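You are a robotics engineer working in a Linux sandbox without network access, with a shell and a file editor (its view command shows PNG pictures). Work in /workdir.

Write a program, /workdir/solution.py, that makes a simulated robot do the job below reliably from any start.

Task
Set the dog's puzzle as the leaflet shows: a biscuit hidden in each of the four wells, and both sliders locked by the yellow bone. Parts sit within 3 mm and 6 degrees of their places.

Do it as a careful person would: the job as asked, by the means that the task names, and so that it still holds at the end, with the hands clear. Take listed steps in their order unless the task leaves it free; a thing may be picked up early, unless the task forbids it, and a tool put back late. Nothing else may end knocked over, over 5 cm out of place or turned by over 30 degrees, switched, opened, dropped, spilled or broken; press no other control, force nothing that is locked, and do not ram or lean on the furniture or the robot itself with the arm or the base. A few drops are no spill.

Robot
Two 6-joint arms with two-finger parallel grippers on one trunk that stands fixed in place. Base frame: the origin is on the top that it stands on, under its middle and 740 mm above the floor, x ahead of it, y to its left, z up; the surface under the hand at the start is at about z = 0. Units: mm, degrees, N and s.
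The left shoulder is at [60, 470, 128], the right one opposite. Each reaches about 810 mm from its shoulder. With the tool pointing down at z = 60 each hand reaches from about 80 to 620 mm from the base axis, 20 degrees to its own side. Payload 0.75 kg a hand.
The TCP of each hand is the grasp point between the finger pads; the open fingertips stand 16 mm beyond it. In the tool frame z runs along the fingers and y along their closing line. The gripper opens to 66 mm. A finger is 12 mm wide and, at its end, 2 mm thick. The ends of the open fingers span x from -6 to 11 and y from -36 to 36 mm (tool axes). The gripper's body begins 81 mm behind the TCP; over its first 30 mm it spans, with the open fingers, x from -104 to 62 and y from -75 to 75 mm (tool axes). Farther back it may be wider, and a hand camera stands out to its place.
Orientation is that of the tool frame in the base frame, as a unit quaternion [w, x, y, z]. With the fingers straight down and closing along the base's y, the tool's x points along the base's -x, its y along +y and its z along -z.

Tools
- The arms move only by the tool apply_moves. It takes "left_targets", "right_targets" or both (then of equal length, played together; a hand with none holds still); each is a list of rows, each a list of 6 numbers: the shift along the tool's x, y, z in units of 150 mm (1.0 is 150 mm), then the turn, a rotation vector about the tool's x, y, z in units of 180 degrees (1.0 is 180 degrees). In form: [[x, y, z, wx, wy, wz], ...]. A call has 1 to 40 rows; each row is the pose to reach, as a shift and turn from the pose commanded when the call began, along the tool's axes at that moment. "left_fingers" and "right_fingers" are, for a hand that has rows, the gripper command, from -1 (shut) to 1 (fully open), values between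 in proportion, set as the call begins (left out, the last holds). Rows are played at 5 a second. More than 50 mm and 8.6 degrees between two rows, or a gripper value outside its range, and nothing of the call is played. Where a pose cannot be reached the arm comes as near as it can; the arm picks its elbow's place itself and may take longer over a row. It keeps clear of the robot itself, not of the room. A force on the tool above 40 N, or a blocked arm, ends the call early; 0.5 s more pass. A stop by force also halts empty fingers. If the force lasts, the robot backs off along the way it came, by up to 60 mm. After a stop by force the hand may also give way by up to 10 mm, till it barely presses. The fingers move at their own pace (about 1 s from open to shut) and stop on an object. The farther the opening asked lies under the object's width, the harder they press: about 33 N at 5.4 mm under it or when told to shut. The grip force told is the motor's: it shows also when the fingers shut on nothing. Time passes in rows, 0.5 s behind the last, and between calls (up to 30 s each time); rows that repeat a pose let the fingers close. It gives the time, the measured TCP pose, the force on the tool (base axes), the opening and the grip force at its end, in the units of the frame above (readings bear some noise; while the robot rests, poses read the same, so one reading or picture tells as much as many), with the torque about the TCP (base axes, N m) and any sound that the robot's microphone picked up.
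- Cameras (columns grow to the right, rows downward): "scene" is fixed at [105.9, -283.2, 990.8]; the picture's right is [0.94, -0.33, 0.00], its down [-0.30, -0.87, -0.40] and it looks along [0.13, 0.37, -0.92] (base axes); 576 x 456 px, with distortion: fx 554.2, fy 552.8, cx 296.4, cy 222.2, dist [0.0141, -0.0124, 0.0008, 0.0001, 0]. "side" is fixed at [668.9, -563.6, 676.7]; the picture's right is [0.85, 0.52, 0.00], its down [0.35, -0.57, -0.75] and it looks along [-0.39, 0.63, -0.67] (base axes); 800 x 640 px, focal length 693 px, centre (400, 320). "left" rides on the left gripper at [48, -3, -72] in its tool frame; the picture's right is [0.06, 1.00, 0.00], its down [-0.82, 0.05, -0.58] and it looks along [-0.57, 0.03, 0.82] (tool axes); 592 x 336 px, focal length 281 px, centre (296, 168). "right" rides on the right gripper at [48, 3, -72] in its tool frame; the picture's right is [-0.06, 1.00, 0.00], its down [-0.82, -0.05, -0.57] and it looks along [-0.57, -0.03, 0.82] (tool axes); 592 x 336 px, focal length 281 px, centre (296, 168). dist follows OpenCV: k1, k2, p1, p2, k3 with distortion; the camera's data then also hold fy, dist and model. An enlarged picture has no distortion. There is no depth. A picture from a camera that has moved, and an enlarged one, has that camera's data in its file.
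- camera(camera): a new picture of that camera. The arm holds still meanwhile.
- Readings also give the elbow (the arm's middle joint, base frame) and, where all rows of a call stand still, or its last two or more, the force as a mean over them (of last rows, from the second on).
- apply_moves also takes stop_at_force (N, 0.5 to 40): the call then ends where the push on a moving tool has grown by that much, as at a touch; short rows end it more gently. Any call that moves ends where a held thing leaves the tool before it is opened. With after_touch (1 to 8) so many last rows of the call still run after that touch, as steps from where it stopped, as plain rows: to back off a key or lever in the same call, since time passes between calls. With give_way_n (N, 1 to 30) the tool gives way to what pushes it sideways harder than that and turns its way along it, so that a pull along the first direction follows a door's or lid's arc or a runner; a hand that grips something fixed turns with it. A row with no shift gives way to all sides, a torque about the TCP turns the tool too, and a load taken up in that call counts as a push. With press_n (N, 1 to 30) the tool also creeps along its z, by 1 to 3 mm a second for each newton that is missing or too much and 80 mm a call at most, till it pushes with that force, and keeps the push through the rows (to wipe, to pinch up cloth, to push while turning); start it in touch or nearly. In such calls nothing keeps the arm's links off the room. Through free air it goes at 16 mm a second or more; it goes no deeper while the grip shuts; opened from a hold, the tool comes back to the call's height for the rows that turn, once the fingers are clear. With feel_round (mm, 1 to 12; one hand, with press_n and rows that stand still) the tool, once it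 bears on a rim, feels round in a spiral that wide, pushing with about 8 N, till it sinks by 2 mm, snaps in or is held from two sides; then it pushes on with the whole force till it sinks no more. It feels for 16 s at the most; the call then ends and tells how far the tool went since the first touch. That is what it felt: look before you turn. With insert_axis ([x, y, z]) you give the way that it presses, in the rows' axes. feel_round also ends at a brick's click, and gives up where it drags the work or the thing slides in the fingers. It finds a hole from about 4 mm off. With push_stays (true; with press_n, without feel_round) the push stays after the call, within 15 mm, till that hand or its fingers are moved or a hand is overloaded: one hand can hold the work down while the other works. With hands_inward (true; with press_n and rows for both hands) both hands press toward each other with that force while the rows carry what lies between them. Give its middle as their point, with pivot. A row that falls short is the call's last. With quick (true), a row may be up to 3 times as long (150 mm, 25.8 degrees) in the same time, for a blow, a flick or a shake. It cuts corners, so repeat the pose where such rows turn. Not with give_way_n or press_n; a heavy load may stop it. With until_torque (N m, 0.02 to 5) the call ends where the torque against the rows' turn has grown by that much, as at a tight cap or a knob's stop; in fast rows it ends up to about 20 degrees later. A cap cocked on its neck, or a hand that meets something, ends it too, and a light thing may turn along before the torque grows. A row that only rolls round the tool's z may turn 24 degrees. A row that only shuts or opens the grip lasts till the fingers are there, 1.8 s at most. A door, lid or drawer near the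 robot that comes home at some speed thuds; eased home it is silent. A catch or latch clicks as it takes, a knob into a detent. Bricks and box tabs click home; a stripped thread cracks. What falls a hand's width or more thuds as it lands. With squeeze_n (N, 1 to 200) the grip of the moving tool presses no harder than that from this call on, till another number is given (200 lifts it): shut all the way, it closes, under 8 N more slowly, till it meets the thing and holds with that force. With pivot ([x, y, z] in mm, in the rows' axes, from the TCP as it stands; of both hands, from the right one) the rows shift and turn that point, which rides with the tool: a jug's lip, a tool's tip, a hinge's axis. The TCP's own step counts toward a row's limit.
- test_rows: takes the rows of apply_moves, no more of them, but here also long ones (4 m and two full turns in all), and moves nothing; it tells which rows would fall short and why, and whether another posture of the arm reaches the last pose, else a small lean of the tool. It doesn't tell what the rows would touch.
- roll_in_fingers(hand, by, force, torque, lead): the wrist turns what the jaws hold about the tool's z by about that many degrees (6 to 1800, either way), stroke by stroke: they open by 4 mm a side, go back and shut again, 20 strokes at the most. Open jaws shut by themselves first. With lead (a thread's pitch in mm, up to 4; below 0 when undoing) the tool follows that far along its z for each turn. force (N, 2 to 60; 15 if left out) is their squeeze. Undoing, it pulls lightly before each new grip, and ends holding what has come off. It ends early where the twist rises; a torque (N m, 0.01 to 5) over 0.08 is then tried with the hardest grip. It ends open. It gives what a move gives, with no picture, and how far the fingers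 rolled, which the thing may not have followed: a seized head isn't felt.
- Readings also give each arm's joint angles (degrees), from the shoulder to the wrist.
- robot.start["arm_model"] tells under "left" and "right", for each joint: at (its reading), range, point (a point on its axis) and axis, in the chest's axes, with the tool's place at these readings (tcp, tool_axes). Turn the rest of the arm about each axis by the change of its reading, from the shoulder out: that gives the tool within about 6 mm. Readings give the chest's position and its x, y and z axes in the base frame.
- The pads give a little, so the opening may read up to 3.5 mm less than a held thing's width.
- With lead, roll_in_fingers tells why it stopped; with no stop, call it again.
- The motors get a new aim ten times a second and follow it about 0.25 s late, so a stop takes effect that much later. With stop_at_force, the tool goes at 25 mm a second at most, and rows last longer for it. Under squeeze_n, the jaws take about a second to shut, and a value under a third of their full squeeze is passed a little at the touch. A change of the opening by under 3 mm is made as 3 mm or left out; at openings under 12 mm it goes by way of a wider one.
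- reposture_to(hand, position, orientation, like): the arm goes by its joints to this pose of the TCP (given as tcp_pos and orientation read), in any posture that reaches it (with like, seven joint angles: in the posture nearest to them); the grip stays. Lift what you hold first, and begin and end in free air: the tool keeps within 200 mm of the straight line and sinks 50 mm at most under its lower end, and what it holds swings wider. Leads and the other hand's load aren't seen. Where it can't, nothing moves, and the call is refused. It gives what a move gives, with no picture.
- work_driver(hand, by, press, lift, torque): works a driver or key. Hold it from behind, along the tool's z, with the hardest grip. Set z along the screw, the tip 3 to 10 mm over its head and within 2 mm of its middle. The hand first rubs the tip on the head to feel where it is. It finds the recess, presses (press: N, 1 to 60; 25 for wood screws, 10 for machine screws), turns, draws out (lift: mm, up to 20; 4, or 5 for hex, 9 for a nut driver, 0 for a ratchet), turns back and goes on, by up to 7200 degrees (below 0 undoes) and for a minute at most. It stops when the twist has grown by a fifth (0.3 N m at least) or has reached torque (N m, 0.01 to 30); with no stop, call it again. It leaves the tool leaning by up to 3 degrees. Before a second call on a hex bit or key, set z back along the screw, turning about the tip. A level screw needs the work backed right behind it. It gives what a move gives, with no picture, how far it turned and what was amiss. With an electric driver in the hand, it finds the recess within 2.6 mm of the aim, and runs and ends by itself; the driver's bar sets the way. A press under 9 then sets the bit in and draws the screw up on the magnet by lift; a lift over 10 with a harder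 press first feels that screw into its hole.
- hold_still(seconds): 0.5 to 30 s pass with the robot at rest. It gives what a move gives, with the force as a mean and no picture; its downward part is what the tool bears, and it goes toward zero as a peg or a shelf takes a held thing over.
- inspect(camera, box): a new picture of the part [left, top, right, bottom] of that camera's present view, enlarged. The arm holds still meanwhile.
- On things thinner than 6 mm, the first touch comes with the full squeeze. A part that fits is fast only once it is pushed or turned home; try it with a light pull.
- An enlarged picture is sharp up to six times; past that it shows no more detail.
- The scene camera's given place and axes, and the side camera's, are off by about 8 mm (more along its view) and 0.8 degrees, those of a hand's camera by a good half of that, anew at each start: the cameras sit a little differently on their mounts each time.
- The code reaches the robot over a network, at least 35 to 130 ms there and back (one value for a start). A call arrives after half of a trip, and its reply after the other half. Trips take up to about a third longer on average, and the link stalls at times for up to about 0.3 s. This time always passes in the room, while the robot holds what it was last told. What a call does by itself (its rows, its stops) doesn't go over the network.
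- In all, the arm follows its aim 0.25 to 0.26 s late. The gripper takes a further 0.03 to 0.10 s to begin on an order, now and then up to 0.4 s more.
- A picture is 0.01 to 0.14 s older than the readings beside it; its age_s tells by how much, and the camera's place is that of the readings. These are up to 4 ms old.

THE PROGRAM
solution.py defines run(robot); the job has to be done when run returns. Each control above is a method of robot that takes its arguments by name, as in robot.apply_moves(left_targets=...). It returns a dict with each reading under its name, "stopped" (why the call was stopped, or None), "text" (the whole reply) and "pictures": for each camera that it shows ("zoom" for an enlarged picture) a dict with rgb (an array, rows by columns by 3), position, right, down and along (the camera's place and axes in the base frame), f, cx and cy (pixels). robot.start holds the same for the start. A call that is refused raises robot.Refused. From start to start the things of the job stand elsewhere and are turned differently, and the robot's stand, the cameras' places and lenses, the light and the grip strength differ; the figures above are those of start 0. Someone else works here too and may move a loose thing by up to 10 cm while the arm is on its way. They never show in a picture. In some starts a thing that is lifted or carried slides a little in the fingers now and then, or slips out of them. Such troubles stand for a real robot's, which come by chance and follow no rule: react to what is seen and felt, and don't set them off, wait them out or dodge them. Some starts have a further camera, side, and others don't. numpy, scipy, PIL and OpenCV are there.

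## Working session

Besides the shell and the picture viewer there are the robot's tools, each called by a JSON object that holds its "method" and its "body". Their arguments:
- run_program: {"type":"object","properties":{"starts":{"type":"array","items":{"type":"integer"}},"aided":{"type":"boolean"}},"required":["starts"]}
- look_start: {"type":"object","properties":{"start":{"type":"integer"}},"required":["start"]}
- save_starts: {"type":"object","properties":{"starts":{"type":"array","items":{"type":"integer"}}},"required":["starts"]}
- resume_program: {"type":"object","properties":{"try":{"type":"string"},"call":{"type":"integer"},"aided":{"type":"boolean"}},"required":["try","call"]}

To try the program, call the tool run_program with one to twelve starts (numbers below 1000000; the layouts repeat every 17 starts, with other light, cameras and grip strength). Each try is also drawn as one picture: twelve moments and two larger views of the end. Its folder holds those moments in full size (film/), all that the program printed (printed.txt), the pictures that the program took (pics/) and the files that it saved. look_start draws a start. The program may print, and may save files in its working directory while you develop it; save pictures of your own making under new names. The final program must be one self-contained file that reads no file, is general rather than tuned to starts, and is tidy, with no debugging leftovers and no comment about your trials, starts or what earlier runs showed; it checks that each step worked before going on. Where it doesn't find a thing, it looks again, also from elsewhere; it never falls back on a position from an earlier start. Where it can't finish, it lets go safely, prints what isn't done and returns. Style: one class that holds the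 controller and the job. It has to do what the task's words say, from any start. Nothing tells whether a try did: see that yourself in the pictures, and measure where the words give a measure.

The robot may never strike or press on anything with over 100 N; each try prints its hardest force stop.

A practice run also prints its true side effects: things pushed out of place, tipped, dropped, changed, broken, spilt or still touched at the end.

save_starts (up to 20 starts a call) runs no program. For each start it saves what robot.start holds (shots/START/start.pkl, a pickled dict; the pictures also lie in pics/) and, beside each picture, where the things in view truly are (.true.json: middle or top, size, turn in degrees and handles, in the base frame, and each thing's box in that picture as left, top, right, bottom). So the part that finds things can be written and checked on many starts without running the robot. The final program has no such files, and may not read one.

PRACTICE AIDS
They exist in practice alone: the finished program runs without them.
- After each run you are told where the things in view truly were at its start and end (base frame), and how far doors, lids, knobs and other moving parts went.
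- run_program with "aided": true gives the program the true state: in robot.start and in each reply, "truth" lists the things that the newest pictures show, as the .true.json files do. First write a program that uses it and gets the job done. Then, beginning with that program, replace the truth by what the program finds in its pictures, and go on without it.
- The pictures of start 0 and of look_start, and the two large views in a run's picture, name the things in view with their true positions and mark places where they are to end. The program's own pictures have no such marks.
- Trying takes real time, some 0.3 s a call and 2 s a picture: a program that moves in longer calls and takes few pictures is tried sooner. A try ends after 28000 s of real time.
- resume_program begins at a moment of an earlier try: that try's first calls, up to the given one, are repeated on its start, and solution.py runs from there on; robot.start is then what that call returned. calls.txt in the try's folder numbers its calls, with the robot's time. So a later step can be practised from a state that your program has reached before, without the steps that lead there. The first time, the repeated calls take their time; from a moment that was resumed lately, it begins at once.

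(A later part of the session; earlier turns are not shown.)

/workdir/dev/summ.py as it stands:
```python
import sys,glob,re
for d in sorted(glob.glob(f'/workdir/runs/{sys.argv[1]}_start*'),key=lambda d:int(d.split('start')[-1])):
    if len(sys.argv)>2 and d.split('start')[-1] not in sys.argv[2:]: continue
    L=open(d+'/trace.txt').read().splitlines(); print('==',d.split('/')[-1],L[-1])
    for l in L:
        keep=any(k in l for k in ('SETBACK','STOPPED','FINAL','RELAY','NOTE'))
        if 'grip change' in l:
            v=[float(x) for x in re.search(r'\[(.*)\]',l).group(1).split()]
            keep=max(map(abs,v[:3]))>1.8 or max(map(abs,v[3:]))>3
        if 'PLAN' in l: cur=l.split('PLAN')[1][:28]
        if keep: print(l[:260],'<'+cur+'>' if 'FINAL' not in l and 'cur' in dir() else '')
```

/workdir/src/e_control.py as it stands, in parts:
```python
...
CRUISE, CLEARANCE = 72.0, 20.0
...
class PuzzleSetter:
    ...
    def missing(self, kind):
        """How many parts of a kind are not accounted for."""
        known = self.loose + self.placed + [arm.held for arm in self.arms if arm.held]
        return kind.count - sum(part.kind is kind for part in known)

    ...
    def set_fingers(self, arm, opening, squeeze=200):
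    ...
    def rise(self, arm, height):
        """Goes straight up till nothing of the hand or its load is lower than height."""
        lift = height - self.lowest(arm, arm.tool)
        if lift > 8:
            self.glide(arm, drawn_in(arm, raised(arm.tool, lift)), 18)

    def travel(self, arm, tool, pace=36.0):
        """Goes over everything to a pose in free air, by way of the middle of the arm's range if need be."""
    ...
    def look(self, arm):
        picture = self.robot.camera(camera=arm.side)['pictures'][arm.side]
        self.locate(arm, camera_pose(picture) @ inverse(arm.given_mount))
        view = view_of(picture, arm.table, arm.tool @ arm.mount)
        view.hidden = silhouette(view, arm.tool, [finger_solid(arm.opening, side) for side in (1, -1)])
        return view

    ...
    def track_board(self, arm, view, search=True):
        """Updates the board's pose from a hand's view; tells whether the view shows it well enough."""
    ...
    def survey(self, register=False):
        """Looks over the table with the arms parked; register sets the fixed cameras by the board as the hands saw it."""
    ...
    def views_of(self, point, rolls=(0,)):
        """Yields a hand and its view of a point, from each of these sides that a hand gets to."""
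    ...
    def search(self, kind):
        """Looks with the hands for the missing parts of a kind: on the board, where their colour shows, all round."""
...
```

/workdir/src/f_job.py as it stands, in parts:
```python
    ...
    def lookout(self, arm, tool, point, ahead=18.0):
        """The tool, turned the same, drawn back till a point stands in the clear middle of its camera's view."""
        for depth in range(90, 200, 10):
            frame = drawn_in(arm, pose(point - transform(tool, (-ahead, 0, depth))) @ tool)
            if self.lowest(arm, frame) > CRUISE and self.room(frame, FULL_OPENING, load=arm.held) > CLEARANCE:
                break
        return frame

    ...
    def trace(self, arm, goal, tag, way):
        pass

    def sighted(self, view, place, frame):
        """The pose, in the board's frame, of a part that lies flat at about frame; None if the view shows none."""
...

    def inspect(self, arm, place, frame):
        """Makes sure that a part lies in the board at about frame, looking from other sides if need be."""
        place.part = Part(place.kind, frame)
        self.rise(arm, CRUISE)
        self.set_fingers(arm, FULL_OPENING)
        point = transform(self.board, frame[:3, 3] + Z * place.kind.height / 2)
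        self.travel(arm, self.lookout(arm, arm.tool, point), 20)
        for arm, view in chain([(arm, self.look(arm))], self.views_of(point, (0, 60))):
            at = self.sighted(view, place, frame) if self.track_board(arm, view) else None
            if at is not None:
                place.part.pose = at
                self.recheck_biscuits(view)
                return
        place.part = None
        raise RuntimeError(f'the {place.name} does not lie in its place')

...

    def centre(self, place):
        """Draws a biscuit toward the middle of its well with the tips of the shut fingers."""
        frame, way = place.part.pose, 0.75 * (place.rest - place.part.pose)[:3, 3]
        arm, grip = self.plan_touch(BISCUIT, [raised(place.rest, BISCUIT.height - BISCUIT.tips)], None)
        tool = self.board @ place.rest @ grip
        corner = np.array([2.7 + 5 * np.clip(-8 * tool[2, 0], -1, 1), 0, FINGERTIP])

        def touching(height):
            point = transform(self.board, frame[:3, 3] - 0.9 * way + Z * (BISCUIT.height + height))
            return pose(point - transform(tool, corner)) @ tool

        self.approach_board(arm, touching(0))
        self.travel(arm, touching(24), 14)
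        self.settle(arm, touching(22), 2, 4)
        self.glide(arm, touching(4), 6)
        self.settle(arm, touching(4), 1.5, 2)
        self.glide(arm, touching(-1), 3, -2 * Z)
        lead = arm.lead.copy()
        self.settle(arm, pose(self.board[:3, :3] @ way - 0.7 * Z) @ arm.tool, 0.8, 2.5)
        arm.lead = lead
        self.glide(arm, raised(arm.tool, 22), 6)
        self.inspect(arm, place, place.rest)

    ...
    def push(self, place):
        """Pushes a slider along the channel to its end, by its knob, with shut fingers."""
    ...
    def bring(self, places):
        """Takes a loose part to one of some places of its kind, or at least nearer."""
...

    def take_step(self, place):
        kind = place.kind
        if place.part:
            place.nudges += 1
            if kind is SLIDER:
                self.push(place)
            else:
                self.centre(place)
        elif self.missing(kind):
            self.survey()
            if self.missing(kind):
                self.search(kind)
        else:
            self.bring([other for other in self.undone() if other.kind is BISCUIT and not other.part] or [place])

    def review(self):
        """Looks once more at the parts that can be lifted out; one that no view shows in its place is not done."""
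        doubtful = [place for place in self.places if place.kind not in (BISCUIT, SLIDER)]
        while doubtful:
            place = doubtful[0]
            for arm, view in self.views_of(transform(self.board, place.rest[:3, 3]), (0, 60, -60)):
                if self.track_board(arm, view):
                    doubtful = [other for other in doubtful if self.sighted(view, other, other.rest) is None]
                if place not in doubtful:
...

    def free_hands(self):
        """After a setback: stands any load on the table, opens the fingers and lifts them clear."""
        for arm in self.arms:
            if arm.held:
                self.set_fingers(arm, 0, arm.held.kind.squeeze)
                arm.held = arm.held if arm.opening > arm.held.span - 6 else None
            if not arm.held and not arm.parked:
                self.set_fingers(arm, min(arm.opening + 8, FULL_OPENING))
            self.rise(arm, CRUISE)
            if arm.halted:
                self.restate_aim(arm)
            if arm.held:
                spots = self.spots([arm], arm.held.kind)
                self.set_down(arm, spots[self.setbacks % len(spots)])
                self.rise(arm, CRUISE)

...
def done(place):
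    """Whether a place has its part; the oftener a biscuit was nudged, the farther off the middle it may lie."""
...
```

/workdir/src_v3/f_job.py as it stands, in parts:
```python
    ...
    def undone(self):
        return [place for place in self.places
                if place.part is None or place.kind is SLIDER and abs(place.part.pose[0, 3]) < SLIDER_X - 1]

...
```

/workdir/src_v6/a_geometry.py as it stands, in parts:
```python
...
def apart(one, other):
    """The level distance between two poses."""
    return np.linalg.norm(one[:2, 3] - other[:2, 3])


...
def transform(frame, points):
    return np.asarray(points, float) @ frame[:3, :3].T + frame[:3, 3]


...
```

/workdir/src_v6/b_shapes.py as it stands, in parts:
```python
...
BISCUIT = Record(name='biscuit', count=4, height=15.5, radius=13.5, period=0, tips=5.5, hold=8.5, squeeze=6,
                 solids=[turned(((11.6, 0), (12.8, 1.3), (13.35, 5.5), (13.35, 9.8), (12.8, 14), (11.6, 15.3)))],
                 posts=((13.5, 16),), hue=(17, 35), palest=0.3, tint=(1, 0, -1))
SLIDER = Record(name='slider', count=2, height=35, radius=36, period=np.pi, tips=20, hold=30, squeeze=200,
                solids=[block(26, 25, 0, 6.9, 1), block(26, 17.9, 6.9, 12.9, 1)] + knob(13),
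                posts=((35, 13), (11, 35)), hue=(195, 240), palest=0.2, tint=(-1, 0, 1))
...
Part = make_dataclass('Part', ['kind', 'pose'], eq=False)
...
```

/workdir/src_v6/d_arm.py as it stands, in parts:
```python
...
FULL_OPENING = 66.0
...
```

{"method": "run_program", "body": {"starts": [61,62,63,64,65,66,67,68,69,70,71,72], "aided": true}}

```text
start 61: the program ran to its end; ended at 733 s after 507 calls; force stops 0; side effects: none; picture: runs/025_start61/film.png
truly, at the start (base frame, mm): dog puzzle board middle [217.0, -48.0, 21.0], turned -92.0 degrees; dog biscuit middle [-5.0, 223.0, 8.0], turned 141.0 degrees; dog biscuit middle [141.0, 304.0, 8.0], turned 40.0 degrees; dog biscuit middle [72.0, 88.0, 8.0], turned 164.0 degrees; dog biscuit middle [234.0, 221.0, 8.0], turned 138.0 degrees; blue slider middle [233.0, 134.0, 18.0], turned 179.0 degrees; blue slider middle [108.0, -309.0, 18.0], turned -42.0 degrees; yellow bone block middle [16.0, -172.0, 17.0], turned 152.0 degrees; red round cover middle [284.0, -230.0, 26.0], turned 115.0 degrees; green square cover middle [219.0, 340.0, 20.0], turned 50.0 degrees; leaflet middle [511.0, -137.0, 133.0], turned -86.0 degrees
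truly, at the end (base frame, mm): dog puzzle board middle [216.0, -45.0, 21.0], turned -93.0 degrees; dog biscuit middle [265.0, 3.0, 17.0], turned -93.0 degrees; dog biscuit middle [174.0, -97.0, 17.0], turned -93.0 degrees; dog biscuit middle [179.0, 11.0, 17.0], turned -73.0 degrees; blue slider middle [180.0, 13.0, 47.0], turned -93.0 degrees; blue slider middle [173.0, -99.0, 47.0], turned -93.0 degrees; yellow bone block middle [177.0, -44.0, 46.0], turned 87.0 degrees; red round cover middle [265.0, 3.0, 55.0], turned 127.0 degrees; green square cover middle [258.0, -99.0, 49.0], turned 87.0 degrees
Setback: the biscuit is no longer where it was
Setback: the left hand finds no free way
Setback: the biscuit needs another grip
Setback: the slider is not where it was
The puzzle is set.
 507  732.9 END cpu 28

start 62: the program ran to its end; ended at 571 s after 414 calls; force stops 0; side effects: none; picture: runs/025_start62/film.png
truly, at the start (base frame, mm): dog puzzle board middle [285.0, 14.0, 21.0], turned -120.0 degrees; dog biscuit middle [85.0, 170.0, 8.0], turned 136.0 degrees; dog biscuit middle [193.0, 369.0, 8.0], turned -57.0 degrees; dog biscuit middle [194.0, 233.0, 8.0], turned -75.0 degrees; dog biscuit middle [116.0, 240.0, 8.0], turned -156.0 degrees; blue slider middle [340.0, 221.0, 18.0], turned -79.0 degrees; blue slider middle [387.0, -339.0, 18.0], turned 51.0 degrees; yellow bone block middle [253.0, -234.0, 17.0], turned 140.0 degrees; red round cover middle [392.0, -176.0, 26.0], turned 95.0 degrees; green square cover middle [361.0, 305.0, 20.0], turned 160.0 degrees; leaflet middle [562.0, 11.0, 133.0], turned -87.0 degrees
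truly, at the end (base frame, mm): dog puzzle board middle [283.0, 14.0, 21.0], turned -120.0 degrees; dog biscuit middle [349.0, 36.0, 17.0], turned 158.0 degrees; dog biscuit middle [298.0, -53.0, 17.0], turned 92.0 degrees; blue slider middle [276.0, 83.0, 47.0], turned 60.0 degrees; blue slider middle [221.0, -15.0, 47.0], turned 60.0 degrees; yellow bone block middle [248.0, 33.0, 46.0], turned -120.0 degrees; red round cover middle [348.0, 36.0, 55.0], turned 94.0 degrees; green square cover middle [297.0, -53.0, 49.0], turned 60.0 degrees
Setback: the slider needs another grip
Setback: the round cover is not where it was
The puzzle is set.
 414  570.5 END cpu 23

start 63: the program ran to its end; ended at 535 s after 400 calls; force stops 0; side effects: none; picture: runs/025_start63/film.png
truly, at the start (base frame, mm): dog puzzle board middle [295.0, 9.0, 21.0], turned -174.0 degrees; dog biscuit middle [180.0, 155.0, 8.0], turned -140.0 degrees; dog biscuit middle [254.0, 338.0, 8.0], turned -41.0 degrees; dog biscuit middle [251.0, 205.0, 8.0], turned -80.0 degrees; dog biscuit middle [289.0, 280.0, 8.0], turned 64.0 degrees; blue slider middle [505.0, 149.0, 18.0], turned -60.0 degrees; blue slider middle [253.0, -388.0, 18.0], turned -45.0 degrees; yellow bone block middle [286.0, -164.0, 17.0], turned 7.0 degrees; red round cover middle [485.0, -65.0, 26.0], turned 178.0 degrees; green square cover middle [416.0, 348.0, 20.0], turned -142.0 degrees; leaflet middle [673.0, -35.0, 133.0], turned -88.0 degrees
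truly, at the end (base frame, mm): dog puzzle board middle [296.0, 10.0, 21.0], turned -174.0 degrees; dog biscuit middle [353.0, -31.0, 17.0], turned -121.0 degrees; dog biscuit middle [236.0, 45.0, 17.0], turned 176.0 degrees; dog biscuit middle [250.0, -40.0, 17.0], turned -57.0 degrees; dog biscuit middle [348.0, 55.0, 17.0], turned 20.0 degrees; blue slider middle [348.0, 54.0, 47.0], turned 6.0 degrees; blue slider middle [236.0, 45.0, 47.0], turned -174.0 degrees; yellow bone block middle [292.0, 49.0, 46.0], turned -175.0 degrees; red round cover middle [353.0, -32.0, 55.0], turned -163.0 degrees; green square cover middle [248.0, -41.0, 49.0], turned -174.0 degrees
Setback: the slider needs another grip
The puzzle is set.
 400  535.2 END cpu 19

start 64: the program ran to its end; ended at 717 s after 518 calls; force stops 0; side effects: none; picture: runs/025_start64/film.png
truly, at the start (base frame, mm): dog puzzle board middle [331.0, -130.0, 21.0], turned -94.0 degrees; dog biscuit middle [212.0, 79.0, 8.0], turned -113.0 degrees; dog biscuit middle [144.0, 50.0, 8.0], turned 153.0 degrees; dog biscuit middle [166.0, -25.0, 8.0], turned 37.0 degrees; dog biscuit middle [250.0, 286.0, 8.0], turned -1.0 degrees; blue slider middle [498.0, 14.0, 18.0], turned 82.0 degrees; blue slider middle [367.0, -310.0, 18.0], turned -156.0 degrees; yellow bone block middle [250.0, -350.0, 17.0], turned 14.0 degrees; red round cover middle [501.0, -265.0, 26.0], turned -178.0 degrees; green square cover middle [365.0, 98.0, 20.0], turned 153.0 degrees; leaflet middle [658.0, -146.0, 133.0], turned -88.0 degrees
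truly, at the end (base frame, mm): dog puzzle board middle [328.0, -130.0, 21.0], turned -94.0 degrees; dog biscuit middle [292.0, -73.0, 17.0], turned -30.0 degrees; dog biscuit middle [285.0, -182.0, 17.0], turned 44.0 degrees; dog biscuit middle [370.0, -184.0, 17.0], turned -13.0 degrees; dog biscuit middle [376.0, -82.0, 17.0], turned -107.0 degrees; blue slider middle [285.0, -183.0, 47.0], turned 86.0 degrees; blue slider middle [292.0, -71.0, 47.0], turned -94.0 degrees; yellow bone block middle [287.0, -128.0, 46.0], turned 86.0 degrees; red round cover middle [377.0, -81.0, 55.0], turned -153.0 degrees; green square cover middle [370.0, -186.0, 49.0], turned 176.0 degrees
Setback: the biscuit is no longer where it was
The puzzle is set.
 518  716.4 END cpu 24

start 65: the program ran to its end; ended at 596 s after 422 calls; force stops 0; side effects: none; picture: runs/025_start65/film.png
truly, at the start (base frame, mm): dog puzzle board middle [198.0, -43.0, 21.0], turned -68.0 degrees; dog biscuit middle [391.0, -233.0, 8.0], turned 11.0 degrees; dog biscuit middle [299.0, -287.0, 8.0], turned -135.0 degrees; dog biscuit middle [233.0, -246.0, 8.0], turned -146.0 degrees; dog biscuit middle [181.0, -260.0, 8.0], turned 92.0 degrees; blue slider middle [16.0, -127.0, 18.0], turned -115.0 degrees; blue slider middle [145.0, 278.0, 18.0], turned 90.0 degrees; yellow bone block middle [276.0, 218.0, 17.0], turned 164.0 degrees; red round cover middle [21.0, 234.0, 26.0], turned -73.0 degrees; green square cover middle [111.0, -249.0, 20.0], turned -113.0 degrees
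truly, at the end (base frame, mm): dog puzzle board middle [195.0, -36.0, 21.0], turned -71.0 degrees; dog biscuit middle [221.0, 28.0, 17.0], turned 28.0 degrees; dog biscuit middle [176.0, -102.0, 17.0], turned 138.0 degrees; dog biscuit middle [254.0, -71.0, 17.0], turned 144.0 degrees; dog biscuit middle [140.0, 1.0, 17.0], turned -23.0 degrees; blue slider middle [175.0, -102.0, 47.0], turned -71.0 degrees; blue slider middle [140.0, 4.0, 47.0], turned 109.0 degrees; yellow bone block middle [157.0, -48.0, 46.0], turned 109.0 degrees; red round cover middle [221.0, 29.0, 55.0], turned -39.0 degrees; green square cover middle [255.0, -71.0, 49.0], turned 109.0 degrees
The puzzle is set.
 422  595.5 END cpu 21

start 66: the program ran to its end; ended at 596 s after 407 calls; force stops 0; side effects: none; picture: runs/025_start66/film.png
truly, at the start (base frame, mm): dog puzzle board middle [246.0, 54.0, 21.0], turned -36.0 degrees; dog biscuit middle [222.0, -210.0, 8.0], turned -140.0 degrees; dog biscuit middle [162.0, -281.0, 8.0], turned 70.0 degrees; dog biscuit middle [191.0, -144.0, 8.0], turned 51.0 degrees; dog biscuit middle [58.0, -171.0, 8.0], turned 90.0 degrees; blue slider middle [-30.0, -194.0, 18.0], turned 163.0 degrees; blue slider middle [46.0, 226.0, 18.0], turned 39.0 degrees; yellow bone block middle [261.0, 304.0, 17.0], turned -119.0 degrees; red round cover middle [151.0, 267.0, 26.0], turned 142.0 degrees; green square cover middle [358.0, -135.0, 20.0], turned -100.0 degrees
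truly, at the end (base frame, mm): dog puzzle board middle [246.0, 52.0, 21.0], turned -35.0 degrees; dog biscuit middle [314.0, 60.0, 17.0], turned -140.0 degrees; dog biscuit middle [178.0, 50.0, 17.0], turned 34.0 degrees; dog biscuit middle [268.0, -11.0, 17.0], turned 25.0 degrees; dog biscuit middle [230.0, 119.0, 17.0], turned 68.0 degrees; blue slider middle [269.0, -12.0, 47.0], turned 145.0 degrees; blue slider middle [178.0, 51.0, 47.0], turned -35.0 degrees; yellow bone block middle [222.0, 21.0, 46.0], turned 145.0 degrees; red round cover middle [229.0, 120.0, 55.0], turned -145.0 degrees; green square cover middle [315.0, 59.0, 49.0], turned -125.0 degrees
Setback: the biscuit is no longer where it was
The puzzle is set.
 407  596.1 END cpu 24

start 67: the program ran to its end; ended at 738 s after 498 calls; force stops 0; side effects: none; picture: runs/025_start67/film.png
truly, at the start (base frame, mm): dog puzzle board middle [387.0, 234.0, 21.0], turned -40.0 degrees; dog biscuit middle [320.0, 28.0, 8.0], turned 47.0 degrees; dog biscuit middle [383.0, -62.0, 8.0], turned 52.0 degrees; dog biscuit middle [165.0, -92.0, 8.0], turned 159.0 degrees; dog biscuit middle [7.0, -116.0, 8.0], turned 15.0 degrees; blue slider middle [79.0, -105.0, 18.0], turned -135.0 degrees; blue slider middle [128.0, 210.0, 18.0], turned -107.0 degrees; yellow bone block middle [11.0, 284.0, 17.0], turned 123.0 degrees; red round cover middle [232.0, 29.0, 26.0], turned 85.0 degrees; green square cover middle [1.0, -221.0, 20.0], turned 117.0 degrees
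truly, at the end (base frame, mm): dog puzzle board middle [387.0, 235.0, 21.0], turned -40.0 degrees; dog biscuit middle [403.0, 169.0, 17.0], turned -22.0 degrees; dog biscuit middle [375.0, 304.0, 17.0], turned 82.0 degrees; dog biscuit middle [320.0, 241.0, 17.0], turned 125.0 degrees; blue slider middle [404.0, 169.0, 47.0], turned -40.0 degrees; blue slider middle [318.0, 241.0, 47.0], turned -40.0 degrees; yellow bone block middle [360.0, 205.0, 46.0], turned -40.0 degrees; red round cover middle [376.0, 305.0, 55.0], turned 135.0 degrees; green square cover middle [455.0, 237.0, 49.0], turned 140.0 degrees
Setback: the biscuit is no longer where it was
The puzzle is set.
 498  737.6 END cpu 27

start 68: the program ran to its end; ended at 603 s after 440 calls; force stops 0; side effects: none; picture: runs/025_start68/film.png
truly, at the start (base frame, mm): dog puzzle board middle [356.0, 23.0, 21.0], turned -84.0 degrees; dog biscuit middle [188.0, 38.0, 8.0], turned -76.0 degrees; dog biscuit middle [165.0, 224.0, 8.0], turned 82.0 degrees; dog biscuit middle [162.0, 106.0, 8.0], turned 42.0 degrees; dog biscuit middle [262.0, 236.0, 8.0], turned 154.0 degrees; blue slider middle [369.0, 212.0, 18.0], turned 172.0 degrees; blue slider middle [378.0, -181.0, 18.0], turned -9.0 degrees; yellow bone block middle [193.0, -121.0, 17.0], turned 39.0 degrees; red round cover middle [471.0, -257.0, 26.0], turned 173.0 degrees; green square cover middle [506.0, 126.0, 20.0], turned -180.0 degrees; leaflet middle [645.0, 67.0, 133.0], turned -90.0 degrees
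truly, at the end (base frame, mm): dog puzzle board middle [352.0, 21.0, 21.0], turned -84.0 degrees; dog biscuit middle [317.0, -37.0, 17.0], turned -129.0 degrees; dog biscuit middle [305.0, 76.0, 17.0], turned 101.0 degrees; dog biscuit middle [393.0, 79.0, 17.0], turned 59.0 degrees; dog biscuit middle [403.0, -25.0, 17.0], turned 141.0 degrees; blue slider middle [307.0, 73.0, 47.0], turned 96.0 degrees; blue slider middle [318.0, -38.0, 47.0], turned 96.0 degrees; yellow bone block middle [313.0, 16.0, 46.0], turned 96.0 degrees; red round cover middle [393.0, 77.0, 55.0], turned -163.0 degrees; green square cover middle [403.0, -25.0, 49.0], turned -174.0 degrees
Setback: the slider needs another grip
The puzzle is set.
 440  602.9 END cpu 20

start 69: the program ran to its end; ended at 616 s after 448 calls; force stops 0; side effects: none; picture: runs/025_start69/film.png
truly, at the start (base frame, mm): dog puzzle board middle [352.0, 49.0, 21.0], turned 12.0 degrees; dog biscuit middle [307.0, -190.0, 8.0], turned 6.0 degrees; dog biscuit middle [252.0, -252.0, 8.0], turned -2.0 degrees; dog biscuit middle [-1.0, -146.0, 8.0], turned 12.0 degrees; dog biscuit middle [4.0, -205.0, 8.0], turned 139.0 degrees; blue slider middle [108.0, -156.0, 18.0], turned 151.0 degrees; blue slider middle [82.0, 304.0, 18.0], turned 2.0 degrees; yellow bone block middle [198.0, 274.0, 17.0], turned 87.0 degrees; red round cover middle [151.0, 90.0, 26.0], turned 155.0 degrees; green square cover middle [378.0, -195.0, 20.0], turned -8.0 degrees
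truly, at the end (base frame, mm): dog puzzle board middle [347.0, 45.0, 21.0], turned 10.0 degrees; dog biscuit middle [288.0, 81.0, 17.0], turned 27.0 degrees; dog biscuit middle [409.0, 16.0, 17.0], turned 40.0 degrees; dog biscuit middle [389.0, 98.0, 17.0], turned -112.0 degrees; dog biscuit middle [301.0, -5.0, 17.0], turned 127.0 degrees; blue slider middle [298.0, -3.0, 47.0], turned -170.0 degrees; blue slider middle [409.0, 15.0, 47.0], turned -170.0 degrees; yellow bone block middle [353.0, 6.0, 46.0], turned 10.0 degrees; red round cover middle [287.0, 82.0, 55.0], turned -165.0 degrees; green square cover middle [389.0, 98.0, 49.0], turned 10.0 degrees
Setback: the slider needs another grip
The puzzle is set.
 448  615.6 END cpu 20

start 70: the program ran to its end; ended at 625 s after 454 calls; force stops 0; side effects: none; picture: runs/025_start70/film.png
truly, at the start (base frame, mm): dog puzzle board middle [350.0, 9.0, 21.0], turned 170.0 degrees; dog biscuit middle [374.0, -197.0, 8.0], turned -108.0 degrees; dog biscuit middle [214.0, -271.0, 8.0], turned 128.0 degrees; dog biscuit middle [157.0, -223.0, 8.0], turned 46.0 degrees; dog biscuit middle [4.0, -251.0, 8.0], turned 93.0 degrees; blue slider middle [47.0, -135.0, 18.0], turned -99.0 degrees; blue slider middle [-5.0, 225.0, 18.0], turned -141.0 degrees; yellow bone block middle [352.0, 239.0, 17.0], turned -126.0 degrees; red round cover middle [135.0, -29.0, 26.0], turned 115.0 degrees; green square cover middle [219.0, -164.0, 20.0], turned 78.0 degrees
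truly, at the end (base frame, mm): dog puzzle board middle [354.0, 11.0, 21.0], turned 169.0 degrees; dog biscuit middle [307.0, 59.0, 17.0], turned -92.0 degrees; dog biscuit middle [396.0, -44.0, 17.0], turned 128.0 degrees; dog biscuit middle [415.0, 39.0, 17.0], turned 33.0 degrees; dog biscuit middle [293.0, -24.0, 17.0], turned -54.0 degrees; blue slider middle [307.0, 60.0, 47.0], turned 169.0 degrees; blue slider middle [416.0, 40.0, 47.0], turned -11.0 degrees; yellow bone block middle [361.0, 50.0, 46.0], turned -11.0 degrees; red round cover middle [396.0, -45.0, 55.0], turned 44.0 degrees; green square cover middle [293.0, -24.0, 49.0], turned 79.0 degrees
The puzzle is set.
 454  625.2 END cpu 19

start 71: the program ran to its end; ended at 606 s after 437 calls; force stops 0; side effects: none; picture: runs/025_start71/film.png
truly, at the start (base frame, mm): dog puzzle board middle [193.0, 9.0, 21.0], turned 164.0 degrees; dog biscuit middle [121.0, 205.0, 8.0], turned 95.0 degrees; dog biscuit middle [125.0, 264.0, 8.0], turned -52.0 degrees; dog biscuit middle [229.0, 206.0, 8.0], turned 66.0 degrees; dog biscuit middle [208.0, 302.0, 8.0], turned 133.0 degrees; blue slider middle [306.0, 243.0, 18.0], turned 1.0 degrees; blue slider middle [251.0, -254.0, 18.0], turned -129.0 degrees; yellow bone block middle [284.0, -352.0, 17.0], turned 164.0 degrees; red round cover middle [405.0, -160.0, 26.0], turned 14.0 degrees; green square cover middle [347.0, 386.0, 20.0], turned 133.0 degrees; leaflet middle [563.0, 181.0, 133.0], turned -71.0 degrees
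truly, at the end (base frame, mm): dog puzzle board middle [194.0, 7.0, 21.0], turned 163.0 degrees; dog biscuit middle [131.0, -20.0, 17.0], turned -154.0 degrees; dog biscuit middle [229.0, -51.0, 17.0], turned -66.0 degrees; dog biscuit middle [258.0, 31.0, 17.0], turned 74.0 degrees; blue slider middle [258.0, 29.0, 47.0], turned -17.0 degrees; blue slider middle [152.0, 61.0, 47.0], turned 163.0 degrees; yellow bone block middle [206.0, 46.0, 46.0], turned 163.0 degrees; red round cover middle [230.0, -53.0, 55.0], turned -168.0 degrees; green square cover middle [130.0, -21.0, 49.0], turned -107.0 degrees
The puzzle is set.
 437  605.6 END cpu 20

start 72: the program ran to its end; ended at 640 s after 452 calls; force stops 0; side effects: none; picture: runs/025_start72/film.png
truly, at the start (base frame, mm): dog puzzle board middle [213.0, -97.0, 21.0], turned -180.0 degrees; dog biscuit middle [355.0, 61.0, 8.0], turned 12.0 degrees; dog biscuit middle [285.0, 185.0, 8.0], turned 50.0 degrees; dog biscuit middle [432.0, 24.0, 8.0], turned -33.0 degrees; dog biscuit middle [388.0, 210.0, 8.0], turned -165.0 degrees; blue slider middle [463.0, 124.0, 18.0], turned -3.0 degrees; blue slider middle [340.0, -245.0, 18.0], turned 166.0 degrees; yellow bone block middle [132.0, -323.0, 17.0], turned -28.0 degrees; red round cover middle [242.0, -277.0, 26.0], turned 33.0 degrees; green square cover middle [316.0, 308.0, 20.0], turned -15.0 degrees; leaflet middle [631.0, -97.0, 133.0], turned -90.0 degrees
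truly, at the end (base frame, mm): dog puzzle board middle [210.0, -98.0, 21.0], turned -180.0 degrees; dog biscuit middle [154.0, -58.0, 17.0], turned -13.0 degrees; dog biscuit middle [158.0, -143.0, 17.0], turned -73.0 degrees; dog biscuit middle [262.0, -142.0, 17.0], turned -15.0 degrees; dog biscuit middle [267.0, -59.0, 17.0], turned 158.0 degrees; blue slider middle [154.0, -58.0, 47.0], turned 0.0 degrees; blue slider middle [264.0, -57.0, 47.0], turned -179.0 degrees; yellow bone block middle [209.0, -58.0, 46.0], turned 0.0 degrees; red round cover middle [262.0, -143.0, 55.0], turned 108.0 degrees; green square cover middle [157.0, -143.0, 49.0], turned 0.0 degrees
Setback: the left hand cannot put the biscuit there as it holds it
The puzzle is set.
 452  639.3 END cpu 19
```

```bash
cd /workdir/dev && python3 summ.py 025 | grep -v "RELAY\|centre\|grip change" | cut -c1-250; grep -h " leads " ../runs/025_*/trace.txt | cut -c12-; cat > cs.py <<'E'
import glob,re,sys,numpy as np
for d in sorted(glob.glob(f'/workdir/runs/{sys.argv[1]}_start*')):
    L=open(d+'/trace.txt').read().splitlines(); out=[]
    for l in L:
        m=re.search(r'centre from \[(.*)\]',l)
        if m: a=np.array(m.group(1).split(),float)
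        m=re.search(r'centred to \[(.*)\]',l)
        if m:
            b=np.array(m.group(1).split(),float); out.append('%.1f>%.1f'%(np.linalg.norm(a),np.linalg.norm(b)))
    B=next(l for l in L if 'BISC' in l)
    print(d.split('/')[-1],' '.join(out),'| final',' '.join('%.1f'%np.hypot(*map(float,v.split()[:2])) for v in re.findall(r'\[(.*?)\]',B)))
E
python3 cs.py 025
```

```text
== 025_start61  507  732.9 END cpu 28
  33   66.1 SETBACK in pick : the biscuit is no longer where it was  < biscuit left [7 224] -> [-5>
 107  170.8 SETBACK in travel : the left hand finds no free way  < biscuit left [55 308] -> [5>
 156  244.7 SETBACK in pick : the biscuit needs another grip  < biscuit right [74 81] -> [5>
 318  497.4 SETBACK in pick : the slider is not where it was  < slider right [97 -361] -> [>
 507  732.9 FINAL sl[-0.5 1.0 0.5] tilt 0 yaw 0 | sl[0.7 -0.1 0.5] tilt 0 yaw 0 | bo[1.0 1.0 -0.0] tilt 0 yaw 0 | ro[1.5 0.4 -0.0] tilt 0 yaw -0 | sq[-0.3 -1.2 -0.0] tilt 0 yaw 0 
== 025_start62  414  570.5 END cpu 23
   8   10.9 NOTE mount share 0.83 < square cover left [226 339]>
 258  360.6 SETBACK in pick : the slider needs another grip  < slider right [383 -344] -> >
 344  473.1 SETBACK in pick : the round cover is not where it was  < round cover right [390 -166>
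 414  570.5 FINAL sl[-0.8 -0.6 0.5] tilt 0 yaw 0 | sl[0.6 0.8 0.5] tilt 0 yaw 0 | bo[1.0 0.2 0.0] tilt 0 yaw 0 | ro[0.4 -0.7 0.0] tilt 0 yaw -0 | sq[-1.0 -0.4 0.0] tilt 0 yaw 0 
== 025_start63  400  535.2 END cpu 19
 155  208.8 SETBACK in pick : the slider needs another grip  < slider left [513 149] -> [->
 400  535.2 FINAL sl[-0.8 1.7 0.5] tilt 0 yaw 0 | sl[0.5 -1.1 0.5] tilt 0 yaw 0 | bo[-0.1 0.8 0.0] tilt 0 yaw -1 | ro[-0.3 1.7 0.0] tilt 0 yaw 0 | sq[1.1 -0.3 0.0] tilt 0 yaw 0 
== 025_start64  518  716.4 END cpu 24
  33   66.2 SETBACK in pick : the biscuit is no longer where it was  < biscuit right [168 -22] -> >
 518  716.4 FINAL sl[-0.8 -0.0 0.5] tilt 0 yaw 0 | sl[0.4 0.8 0.5] tilt 0 yaw 0 | bo[0.9 -1.0 0.0] tilt 0 yaw 0 | ro[-0.3 -0.5 0.0] tilt 0 yaw 0 | sq[0.9 -0.2 0.0] tilt 0 yaw 0 
== 025_start65  422  595.5 END cpu 21
 422  595.5 FINAL sl[-0.2 1.0 0.5] tilt 0 yaw 0 | sl[0.4 -0.4 0.5] tilt 0 yaw 0 | bo[-1.0 0.2 0.0] tilt 0 yaw 0 | ro[-1.0 -0.3 0.0] tilt 0 yaw -0 | sq[0.6 -0.7 0.0] tilt 0 yaw 0 
== 025_start66  407  596.1 END cpu 24
  33   67.2 SETBACK in pick : the biscuit is no longer where it was  < biscuit right [185 -143] ->>
 407  596.1 FINAL sl[0.4 0.2 0.5] tilt 0 yaw 0 | sl[0.0 0.8 0.5] tilt 0 yaw 0 | bo[-1.9 0.8 0.0] tilt 0 yaw 0 | ro[-0.9 -0.0 0.0] tilt 0 yaw 0 | sq[0.5 -0.7 0.0] tilt 0 yaw 0 
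== 025_start67  498  737.6 END cpu 27
 176  257.1 SETBACK in pick : the biscuit is no longer where it was  < biscuit right [12 -123] -> >
 498  737.6 FINAL sl[-1.2 0.2 0.5] tilt 0 yaw 0 | sl[-0.1 0.4 0.5] tilt 0 yaw 0 | bo[-1.4 -0.3 0.0] tilt 0 yaw 0 | ro[-1.4 0.6 0.0] tilt 0 yaw 0 | sq[-1.2 -0.8 0.0] tilt 0 yaw 0 
== 025_start68  440  602.9 END cpu 20
   8   11.3 NOTE mount share 0.62 < square cover left [173 -2] >
 149  211.4 SETBACK in pick : the slider needs another grip  < slider left [369 215] -> [->
 440  602.9 FINAL sl[-0.9 0.7 0.5] tilt 0 yaw 0 | sl[-0.4 0.0 0.5] tilt 0 yaw 0 | bo[0.9 0.7 0.0] tilt 0 yaw 0 | ro[0.6 0.6 0.0] tilt 0 yaw 0 | sq[-0.9 -0.1 0.0] tilt 0 yaw 0 
== 025_start69  448  615.6 END cpu 20
 282  398.9 SETBACK in pick : the slider needs another grip  < slider left [86 302] -> [56>
 448  615.6 FINAL sl[-1.1 1.2 0.5] tilt 0 yaw 0 | sl[0.3 -0.3 0.5] tilt 0 yaw 0 | bo[-0.9 0.6 0.0] tilt 0 yaw 0 | ro[-0.7 0.9 0.0] tilt 0 yaw -0 | sq[-1.4 -1.1 0.0] tilt 0 yaw 0 
== 025_start70  454  625.2 END cpu 19
 454  625.2 FINAL sl[0.2 -0.3 0.5] tilt 0 yaw 0 | sl[-0.0 0.9 0.5] tilt 0 yaw 0 | bo[0.6 0.4 0.0] tilt 0 yaw 0 | ro[0.1 1.0 0.0] tilt 0 yaw -0 | sq[1.2 -0.0 0.0] tilt 0 yaw 0 
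== 025_start71  437  605.6 END cpu 20
   8   11.6 NOTE mount share 0.80 < square cover right [220 -16>
 437  605.6 FINAL sl[0.7 0.2 0.5] tilt 0 yaw 0 | sl[0.5 0.6 0.5] tilt 0 yaw 0 | bo[-0.1 -0.8 -0.0] tilt 0 yaw 0 | ro[0.0 0.9 -0.0] tilt 0 yaw 0 | sq[1.0 -0.5 -0.0] tilt 0 yaw 0 
== 025_start72  452  639.3 END cpu 19
 186  262.7 SETBACK in carry : the left hand cannot put the biscuit there as it holds it  < biscuit left [286 183] -> [>
 452  639.3 FINAL sl[1.5 -1.0 0.5] tilt 0 yaw 1 | sl[0.5 -0.0 0.5] tilt 0 yaw 0 | bo[1.0 0.0 0.0] tilt 0 yaw 0 | ro[0.0 -1.0 0.0] tilt 0 yaw -0 | sq[1.0 -1.0 0.0] tilt 0 yaw 0 
 leads [-0.5 -0.8 -1.5 -0.5 -0.8 -0.5] [0.6 1.7 0.5 1.0 0.9 0.6]
 leads [-0.6 -0.9 -1.4 -1.0 -0.7 -0.7] [0.4 1.2 0.8 0.4 0.8 0.6]
 leads [-1.5 -1.0 -1.6 -1.7 -0.7 -0.9] [0.4 1.3 0.8 0.8 0.8 0.8]
 leads [-0.3 -0.9 -2.5 -1.3 -0.7 -1.2] [0.5 1.5 0.5 1.5 1.4 1.0]
 leads [-0.5 -0.8 -1.2 -0.5 -0.5 -0.3] [0.7 1.4 0.6 0.5 1.0 0.9]
 leads [-0.5 -0.6 -2.0 -0.4 -1.2 -0.7] [0.6 2.1 0.6 0.6 1.1 0.9]
 leads [-0.6 -1.0 -1.6 -0.9 -0.8 -1.2] [0.7 1.3 0.6 1.3 0.9 1.0]
 leads [-0.4 -0.7 -1.6 -0.7 -0.5 -1.0] [0.5 1.3 0.8 0.7 0.9 0.8]
 leads [-1.9 -0.7 -1.6 -1.9 -1.0 -0.9] [0.5 1.8 0.5 1.0 1.0 1.0]
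 leads [-1.2 -1.1 -1.8 -1.2 -0.8 -0.6] [0.6 1.6 0.9 0.8 0.9 1.1]
 leads [-1.2 -0.8 -1.4 -0.9 -1.0 -0.6] [0.7 1.9 0.8 0.3 1.0 0.6]
 leads [-0.5 -0.7 -1.5 -0.8 -0.5 -0.8] [0.7 1.4 0.7 1.0 0.6 0.9]
025_start61 1.7>1.8 1.8>1.0 5.2>0.7 3.2>1.3 | final 1.5 1.6 1.6 85.2
025_start62 3.1>0.7 2.5>2.1 2.1>0.9 | final 86.3 86.6 0.2 1.6
025_start63  | final 1.1 1.2 0.8 1.5
025_start64 3.2>1.0 2.8>1.5 2.3>0.7 | final 1.2 0.9 1.7 1.1
025_start65 2.1>0.3 2.5>2.3 2.3>0.3 3.3>1.1 | final 2.6 0.9 0.6 1.6
025_start66 1.7>0.3 3.5>1.5 | final 1.1 1.6 0.6 1.0
025_start67 2.8>1.6 2.2>1.6 3.5>1.4 | final 1.5 0.9 1.7 86.3
025_start68 2.8>1.6 1.6>0.7 2.4>1.8 1.8>0.9 | final 4.2 1.7 1.6 0.9
025_start69 2.2>0.8 2.4>1.3 | final 2.0 0.9 0.3 1.8
025_start70 2.4>2.4 2.4>1.0 1.9>1.5 | final 1.3 1.8 0.3 1.2
025_start71 2.2>0.5 3.4>1.0 | final 2.1 84.3 1.8 1.8
025_start72 1.9>0.9 3.5>0.4 3.2>0.8 2.8>1.2 | final 1.8 0.5 2.0 1.0
```

```bash
cd /workdir/runs && grep -v "boardfit\|  fit \|glide\|settle\|fitbis" 025_start61/trace.txt | awk '$1>=96 && $1<=116' | cut -c1-220; echo; grep -v "boardfit\|  fit \|glide\|settle\|fitbis" 025_start72/trace.txt | awk '$1>=165 && $1<=200' | cut -c1-200; echo; grep "INSPECT\|PLAN\|centre\| board " 025_start68/trace.txt | awk '$1>=125 && $1<=260' | grep -v "board True \[-\?0\.. -\?0\.. " | cut -c1-180
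```

```text
  96  159.2       travel 36 miss [0.4 -2.3 8.5] low 92 stretch 0.42
  98  161.3       travel 16 miss [-1.7 1.3 3.4] low 29 stretch 0.39
 106  168.6   picked span 25.2 grip err [0.1 -1.1 1.0 0.2 0.1 0.2]
 107  170.8 SETBACK in travel : the left hand finds no free way 
 110  176.3       travel 28 miss [0.5 4.1 -11.9] low 61 stretch 0.74
 111  176.3     grip change [-0.0 -0.0 0.0 0.0 -0.0 -0.0] 25.2
 115  183.3 PLAN biscuit left [312 180] -> [52 46]  yaw 165 lean 30 cost 8.4

 171  239.5       travel 20 miss [1.9 1.1 2.1] low 93 stretch 0.68
 172  239.5     board True [-0.1 0.3 0.4 -0.0 -0.1 -0.0]
 172  239.5   INSPECT biscuit share 1.00 n 40 hug 0.00 afloat 0 [-0.3 -0.2 0.0 -0.0 0.0 -0.0] true [-1.0 -1.0 0.0] tilt 0 yaw -0
 172  239.5   INSPECT biscuit share 0.96 n 26 hug 0.00 afloat 0 [0.5 -1.3 0.0 0.0 0.0 0.0] true [0.5 -1.0 0.0] tilt 0 yaw 0
 172  239.5   INSPECT biscuit share 0.92 n 11 hug 0.00 afloat 0 [0.4 -0.5 0.0 0.0 0.0 -0.0] true [0.5 -0.0 0.0] tilt 0 yaw -0
 172  239.5   INSPECT biscuit share 1.00 n 40 hug 0.00 afloat 0 [-0.3 -0.2 0.0 -0.0 0.0 -0.0] true [-1.0 -1.0 0.0] tilt 0 yaw -0
 172  239.5 NOTE centred to [-0.3 -0.2]
 172  239.5 PLAN biscuit left [286 183] -> [52 46]  yaw 210 lean 30 cost 9.4
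 174  244.3       travel 36 miss [2.9 -1.6 2.3] low 249 stretch 0.64
 175  251.3       travel 36 miss [-4.6 1.5 0.6] low 81 stretch 0.74
 177  253.9       travel 16 miss [-2.9 1.0 -1.5] low 26 stretch 0.66
 186  262.7   picked span 25.5 grip err [1.6 1.0 2.9 0.1 0.2 -0.3]
 186  262.7 SETBACK in carry : the left hand cannot put the biscuit there as it holds it 
 190  268.2       travel 28 miss [-0.2 -0.3 -2.4] low 72 stretch 0.69
 191  268.2     grip change [0.1 0.1 0.0 -0.1 0.1 0.0] 25.5
 196  276.1 PLAN biscuit left [331 205] -> [52 46]  yaw 30 lean 30 cost 10.1
 199  287.4       travel 36 miss [-2.2 0.7 -1.9] low 78 stretch 0.72

 146  207.7   INSPECT biscuit share 1.00 n 40 hug 0.00 afloat 0 [0.5 -0.4 -0.0 -0.0 0.0 0.0] true [-0.0 -1.2 0.0] tilt 0 yaw -0
 146  207.7   INSPECT biscuit share 0.00 n 0 hug 0.00 afloat 0 [0.0 -0.0 -0.0 0.0 0.0 0.0] true [-1.0 -0.3 0.0] tilt 0 yaw 0
 146  207.7   INSPECT biscuit share 1.00 n 40 hug 0.00 afloat 0 [1.0 -1.1 0.0 0.0 -0.0 0.0] true [0.4 -2.1 0.0] tilt 0 yaw 0
 146  207.7   INSPECT biscuit share 0.00 n 0 hug 0.00 afloat 0 [0.0 0.0 0.0 0.0 0.0 0.0] true [0.6 0.6 0.0] tilt 0 yaw 0
 146  207.7   INSPECT biscuit share 1.00 n 40 hug 0.00 afloat 0 [0.5 -0.4 -0.0 -0.0 0.0 0.0] true [-0.0 -1.2 0.0] tilt 0 yaw -0
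 146  207.7 PLAN slider left [369 215] -> [-56 -40]  yaw 210 lean 10 cost 1.6
 150  212.4 PLAN slider left [368 215] -> [-56 -40]  yaw 345 lean 10 cost 2.0
 176  245.0     board True [-1.2 -0.5 0.1 -0.0 -0.1 -0.6]
 181  251.0   INSPECT slider share 0.89 n 101 hug 0.96 afloat 0 [-2.4 -0.6 0.3 -0.2 0.0 -0.2] true [-2.6 -0.9 0.5] tilt 0 yaw 0
 181  251.0   INSPECT biscuit share 1.00 n 14 hug 0.00 afloat 0 [-2.4 -1.4 -0.0 -0.0 -0.0 0.0] true [-3.4 -2.0 0.0] tilt 0 yaw -0
 181  251.0   INSPECT biscuit share 1.00 n 40 hug 0.00 afloat 0 [1.0 -2.6 -0.0 0.0 0.0 0.0] true [-0.0 -3.0 0.0] tilt 0 yaw 0
 181  251.0   INSPECT biscuit share 0.00 n 0 hug 0.00 afloat 0 [0.0 0.0 0.0 0.0 0.0 0.0] true [-1.1 0.8 0.0] tilt 0 yaw 0
 181  251.0   INSPECT biscuit share 1.00 n 15 hug 0.00 afloat 0 [0.8 -0.1 0.0 -0.0 0.0 0.0] true [-0.8 -0.3 0.0] tilt 0 yaw -0
 181  251.0 NOTE centre from [1.0 -2.6]
 198  273.1   INSPECT biscuit share 0.90 n 36 hug 0.00 afloat 0 [-0.4 -1.6 -0.0 0.0 0.0 0.0] true [-1.9 -1.8 0.0] tilt 0 yaw 0
 198  273.1   INSPECT biscuit share 0.00 n 0 hug 0.00 afloat 0 [0.0 0.0 -0.0 0.0 0.0 0.0] true [-3.4 -2.0 0.0] tilt 0 yaw -0
 198  273.1   INSPECT biscuit share 0.90 n 36 hug 0.00 afloat 0 [-0.4 -1.6 -0.0 0.0 0.0 0.0] true [-1.9 -1.8 0.0] tilt 0 yaw 0
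 198  273.1   INSPECT biscuit share 0.00 n 0 hug 0.00 afloat 0 [0.0 0.0 -0.0 0.0 0.0 0.0] true [-1.1 0.8 0.0] tilt 0 yaw 0
 198  273.1   INSPECT biscuit share 0.88 n 35 hug 0.00 afloat 0 [0.6 -0.1 -0.0 -0.0 0.0 -0.0] true [-0.8 -0.3 0.0] tilt 0 yaw -0
 198  273.1 NOTE centred to [-0.4 -1.6]
 198  273.1 NOTE centre from [-0.4 -1.6]
 213  292.2   INSPECT biscuit share 1.00 n 40 hug 0.00 afloat 0 [-0.1 -0.7 -0.0 0.0 0.0 0.0] true [-1.9 -0.8 0.0] tilt 0 yaw 0
 213  292.2   INSPECT biscuit share 0.00 n 0 hug 0.00 afloat 0 [-0.0 -0.0 -0.0 0.0 0.0 0.0] true [-3.4 -2.0 0.0] tilt 0 yaw -0
 213  292.2   INSPECT biscuit share 1.00 n 40 hug 0.00 afloat 0 [-0.1 -0.7 -0.0 0.0 0.0 0.0] true [-1.9 -0.8 0.0] tilt 0 yaw 0
 213  292.2   INSPECT biscuit share 0.00 n 0 hug 0.00 afloat 0 [-0.0 0.0 -0.0 0.0 0.0 0.0] true [-1.1 0.8 0.0] tilt 0 yaw 0
 213  292.2   INSPECT biscuit share 0.85 n 34 hug 0.00 afloat 0 [0.6 -0.2 -0.0 -0.0 0.0 0.0] true [-0.8 -0.3 0.0] tilt 0 yaw -0
 213  292.2 NOTE centred to [-0.1 -0.7]
 232  314.4     board True [-2.3 -0.7 0.1 -0.0 -0.0 -0.8]
 232  314.4   INSPECT slider share 1.00 n 35 hug 1.00 afloat 0 [-1.4 0.1 -0.0 -0.0 0.1 0.1] true [-0.4 0.8 0.5] tilt 0 yaw 0
 232  314.4   INSPECT biscuit share 0.76 n 25 hug 0.00 afloat 0 [0.6 -0.7 -0.0 0.0 0.0 -0.0] true [-1.2 0.1 0.0] tilt 0 yaw 0
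 232  314.4   INSPECT biscuit share 1.00 n 40 hug 0.00 afloat 0 [0.8 1.8 -0.0 -0.0 0.0 -0.0] true [0.2 1.7 0.0] tilt 0 yaw 0
 232  314.4   INSPECT biscuit share 0.84 n 21 hug 0.00 afloat 0 [1.1 -0.1 0.0 -0.0 -0.0 0.0] true [-0.7 -0.5 0.0] tilt 0 yaw -0
 232  314.4 PLAN slider right [382 -177] -> [56 -40]  yaw 315 lean 20 cost 3.2
```

```bash
cd /workdir/dev && cat t_shift.py | head -40
```

```text
from ov import *
import re
for run in sys.argv[1:]:
    L,m=load(run); print(run)
    T=open(f'/workdir/runs/{run}/trace.txt').read().splitlines()
    good={int(t.split()[0]) for t in T if 'board True' in t}
    for c,l in L.items():
        if c not in good: continue
        v,im=view_at(l); row=[]
        things=[(l['board']@p,KIND[n].solids) for n,p in l['placed'] if n!='biscuit']+([(l['tool']@l['held'][1],KIND[l['held'][0]].solids)] if l['held'] else [])
        for fr,so in things: v.hidden|=grown(silhouette(v,fr,so),1)
        B=levelled(l['board']); f=fit_board(v,B,spread_of(3,.7,.25,1.5),(8,6,4,3,2,2)); B=f.pose
        for w in WELLS:
            if not any(n=='biscuit' and np.linalg.norm(p[:2,3]-w)<6 for n,p in l['placed']): row.append(' '*12); continue
            f=fit_biscuit_in_well(v,B,pose((*w,WELL_FLOOR))); d=(inverse(B)@f.pose)[:2,3]-w
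            row.append('%5.1f %5.1f '%tuple(d) if f.share>.85 and f.count>24 else '    .       ')
        print(c,'|'.join(row),l['held'] and l['held'][0])
```

```bash
cd /workdir && python3 - <<'E'
def sub(f,a,b):
    s=open(f).read(); assert s.count(a)==1,(f,a,s.count(a)); open(f,'w').write(s.replace(a,b))
s=open('src/f_job.py').read()
a=s.index("    def inspect(self, arm, place, frame):"); b=s.index("    def centre(self, place):")
s=s[:a]+'''    def confirm(self, place, frame, first_views=()):
        """Makes sure that a part lies in the board at about frame, looking from other sides if need be."""
        for arm, view in chain(first_views, self.views_of(transform(self.board, frame[:3, 3]), (0, 60, -60))):
            at = self.sighted(view, place, frame) if self.track_board(arm, view) else None
            if at is not None:
                return at
        place.part = None
        raise RuntimeError(f'the {place.name} does not lie in its place')

    def inspect(self, arm, place, frame):
        """Draws the hand back from a part that it has left at about frame, and sees where the part lies."""
        place.part = Part(place.kind, frame)
        self.rise(arm, CRUISE)
        self.set_fingers(arm, FULL_OPENING)
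        point = transform(self.board, frame[:3, 3] + Z * place.kind.height / 2)
        self.travel(arm, self.lookout(arm, arm.tool, point), 20)
        place.part.pose = self.confirm(place, frame, [(arm, self.look(arm))])

    def ready_to_hide(self, place):
        """Whether the biscuit that is to go under a part still lies near the middle of its well."""
        below = next(other for other in self.places if apart(other.rest, place.rest) < 1)
        if below is not place and not (place.part and apart(place.part.pose, below.rest) < 48):
            at = self.confirm(below, below.rest)
            if apart(at, below.rest) > 2.2:
                below.part.pose = at
                return done(below)
        return True

'''+s[b:]
a=s.index("    def take_step(self, place):"); b=s.index("    def free_hands(self):")
s=s[:a]+'''    def take_step(self, place):
        kind = place.kind
        if kind is BISCUIT and place.part:
            self.centre(place)
        elif place.part:
            if self.ready_to_hide(place):
                self.push(place)
        elif self.missing(kind):
            self.survey()
            if self.missing(kind):
                self.search(kind)
        elif kind is BISCUIT:
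            self.bring([other for other in self.undone() if other.kind is BISCUIT and not other.part])
        elif kind is SLIDER or self.ready_to_hide(place):
            self.bring([place])

    def review(self):
        """Looks once more at the parts that lie on top; one that no view shows in its place is not done."""
        for place in self.places:
            if place.kind is not BISCUIT and place.kind is not SLIDER:
                self.confirm(place, place.rest)

'''+s[b:]
s=s.replace("""        frame, way = place.part.pose, 0.75""","""        place.nudges += 1
        frame, way = place.part.pose, 0.75""")
open('src/f_job.py','w').write(s)
E
grep -n "def review" -B22 -A8 src/f_job.py | head -5; python3 build.py dev/debug.py
```

```text
403-            self.insert(arm, goal)
404-        self.let_go(arm, 7 if kind is BISCUIT else 12)
405-        self.inspect(arm, place, place.rest if kind is BISCUIT else place.entry)
406-
407-    # ------------------------------------------------------------ the job
1882 lines
```

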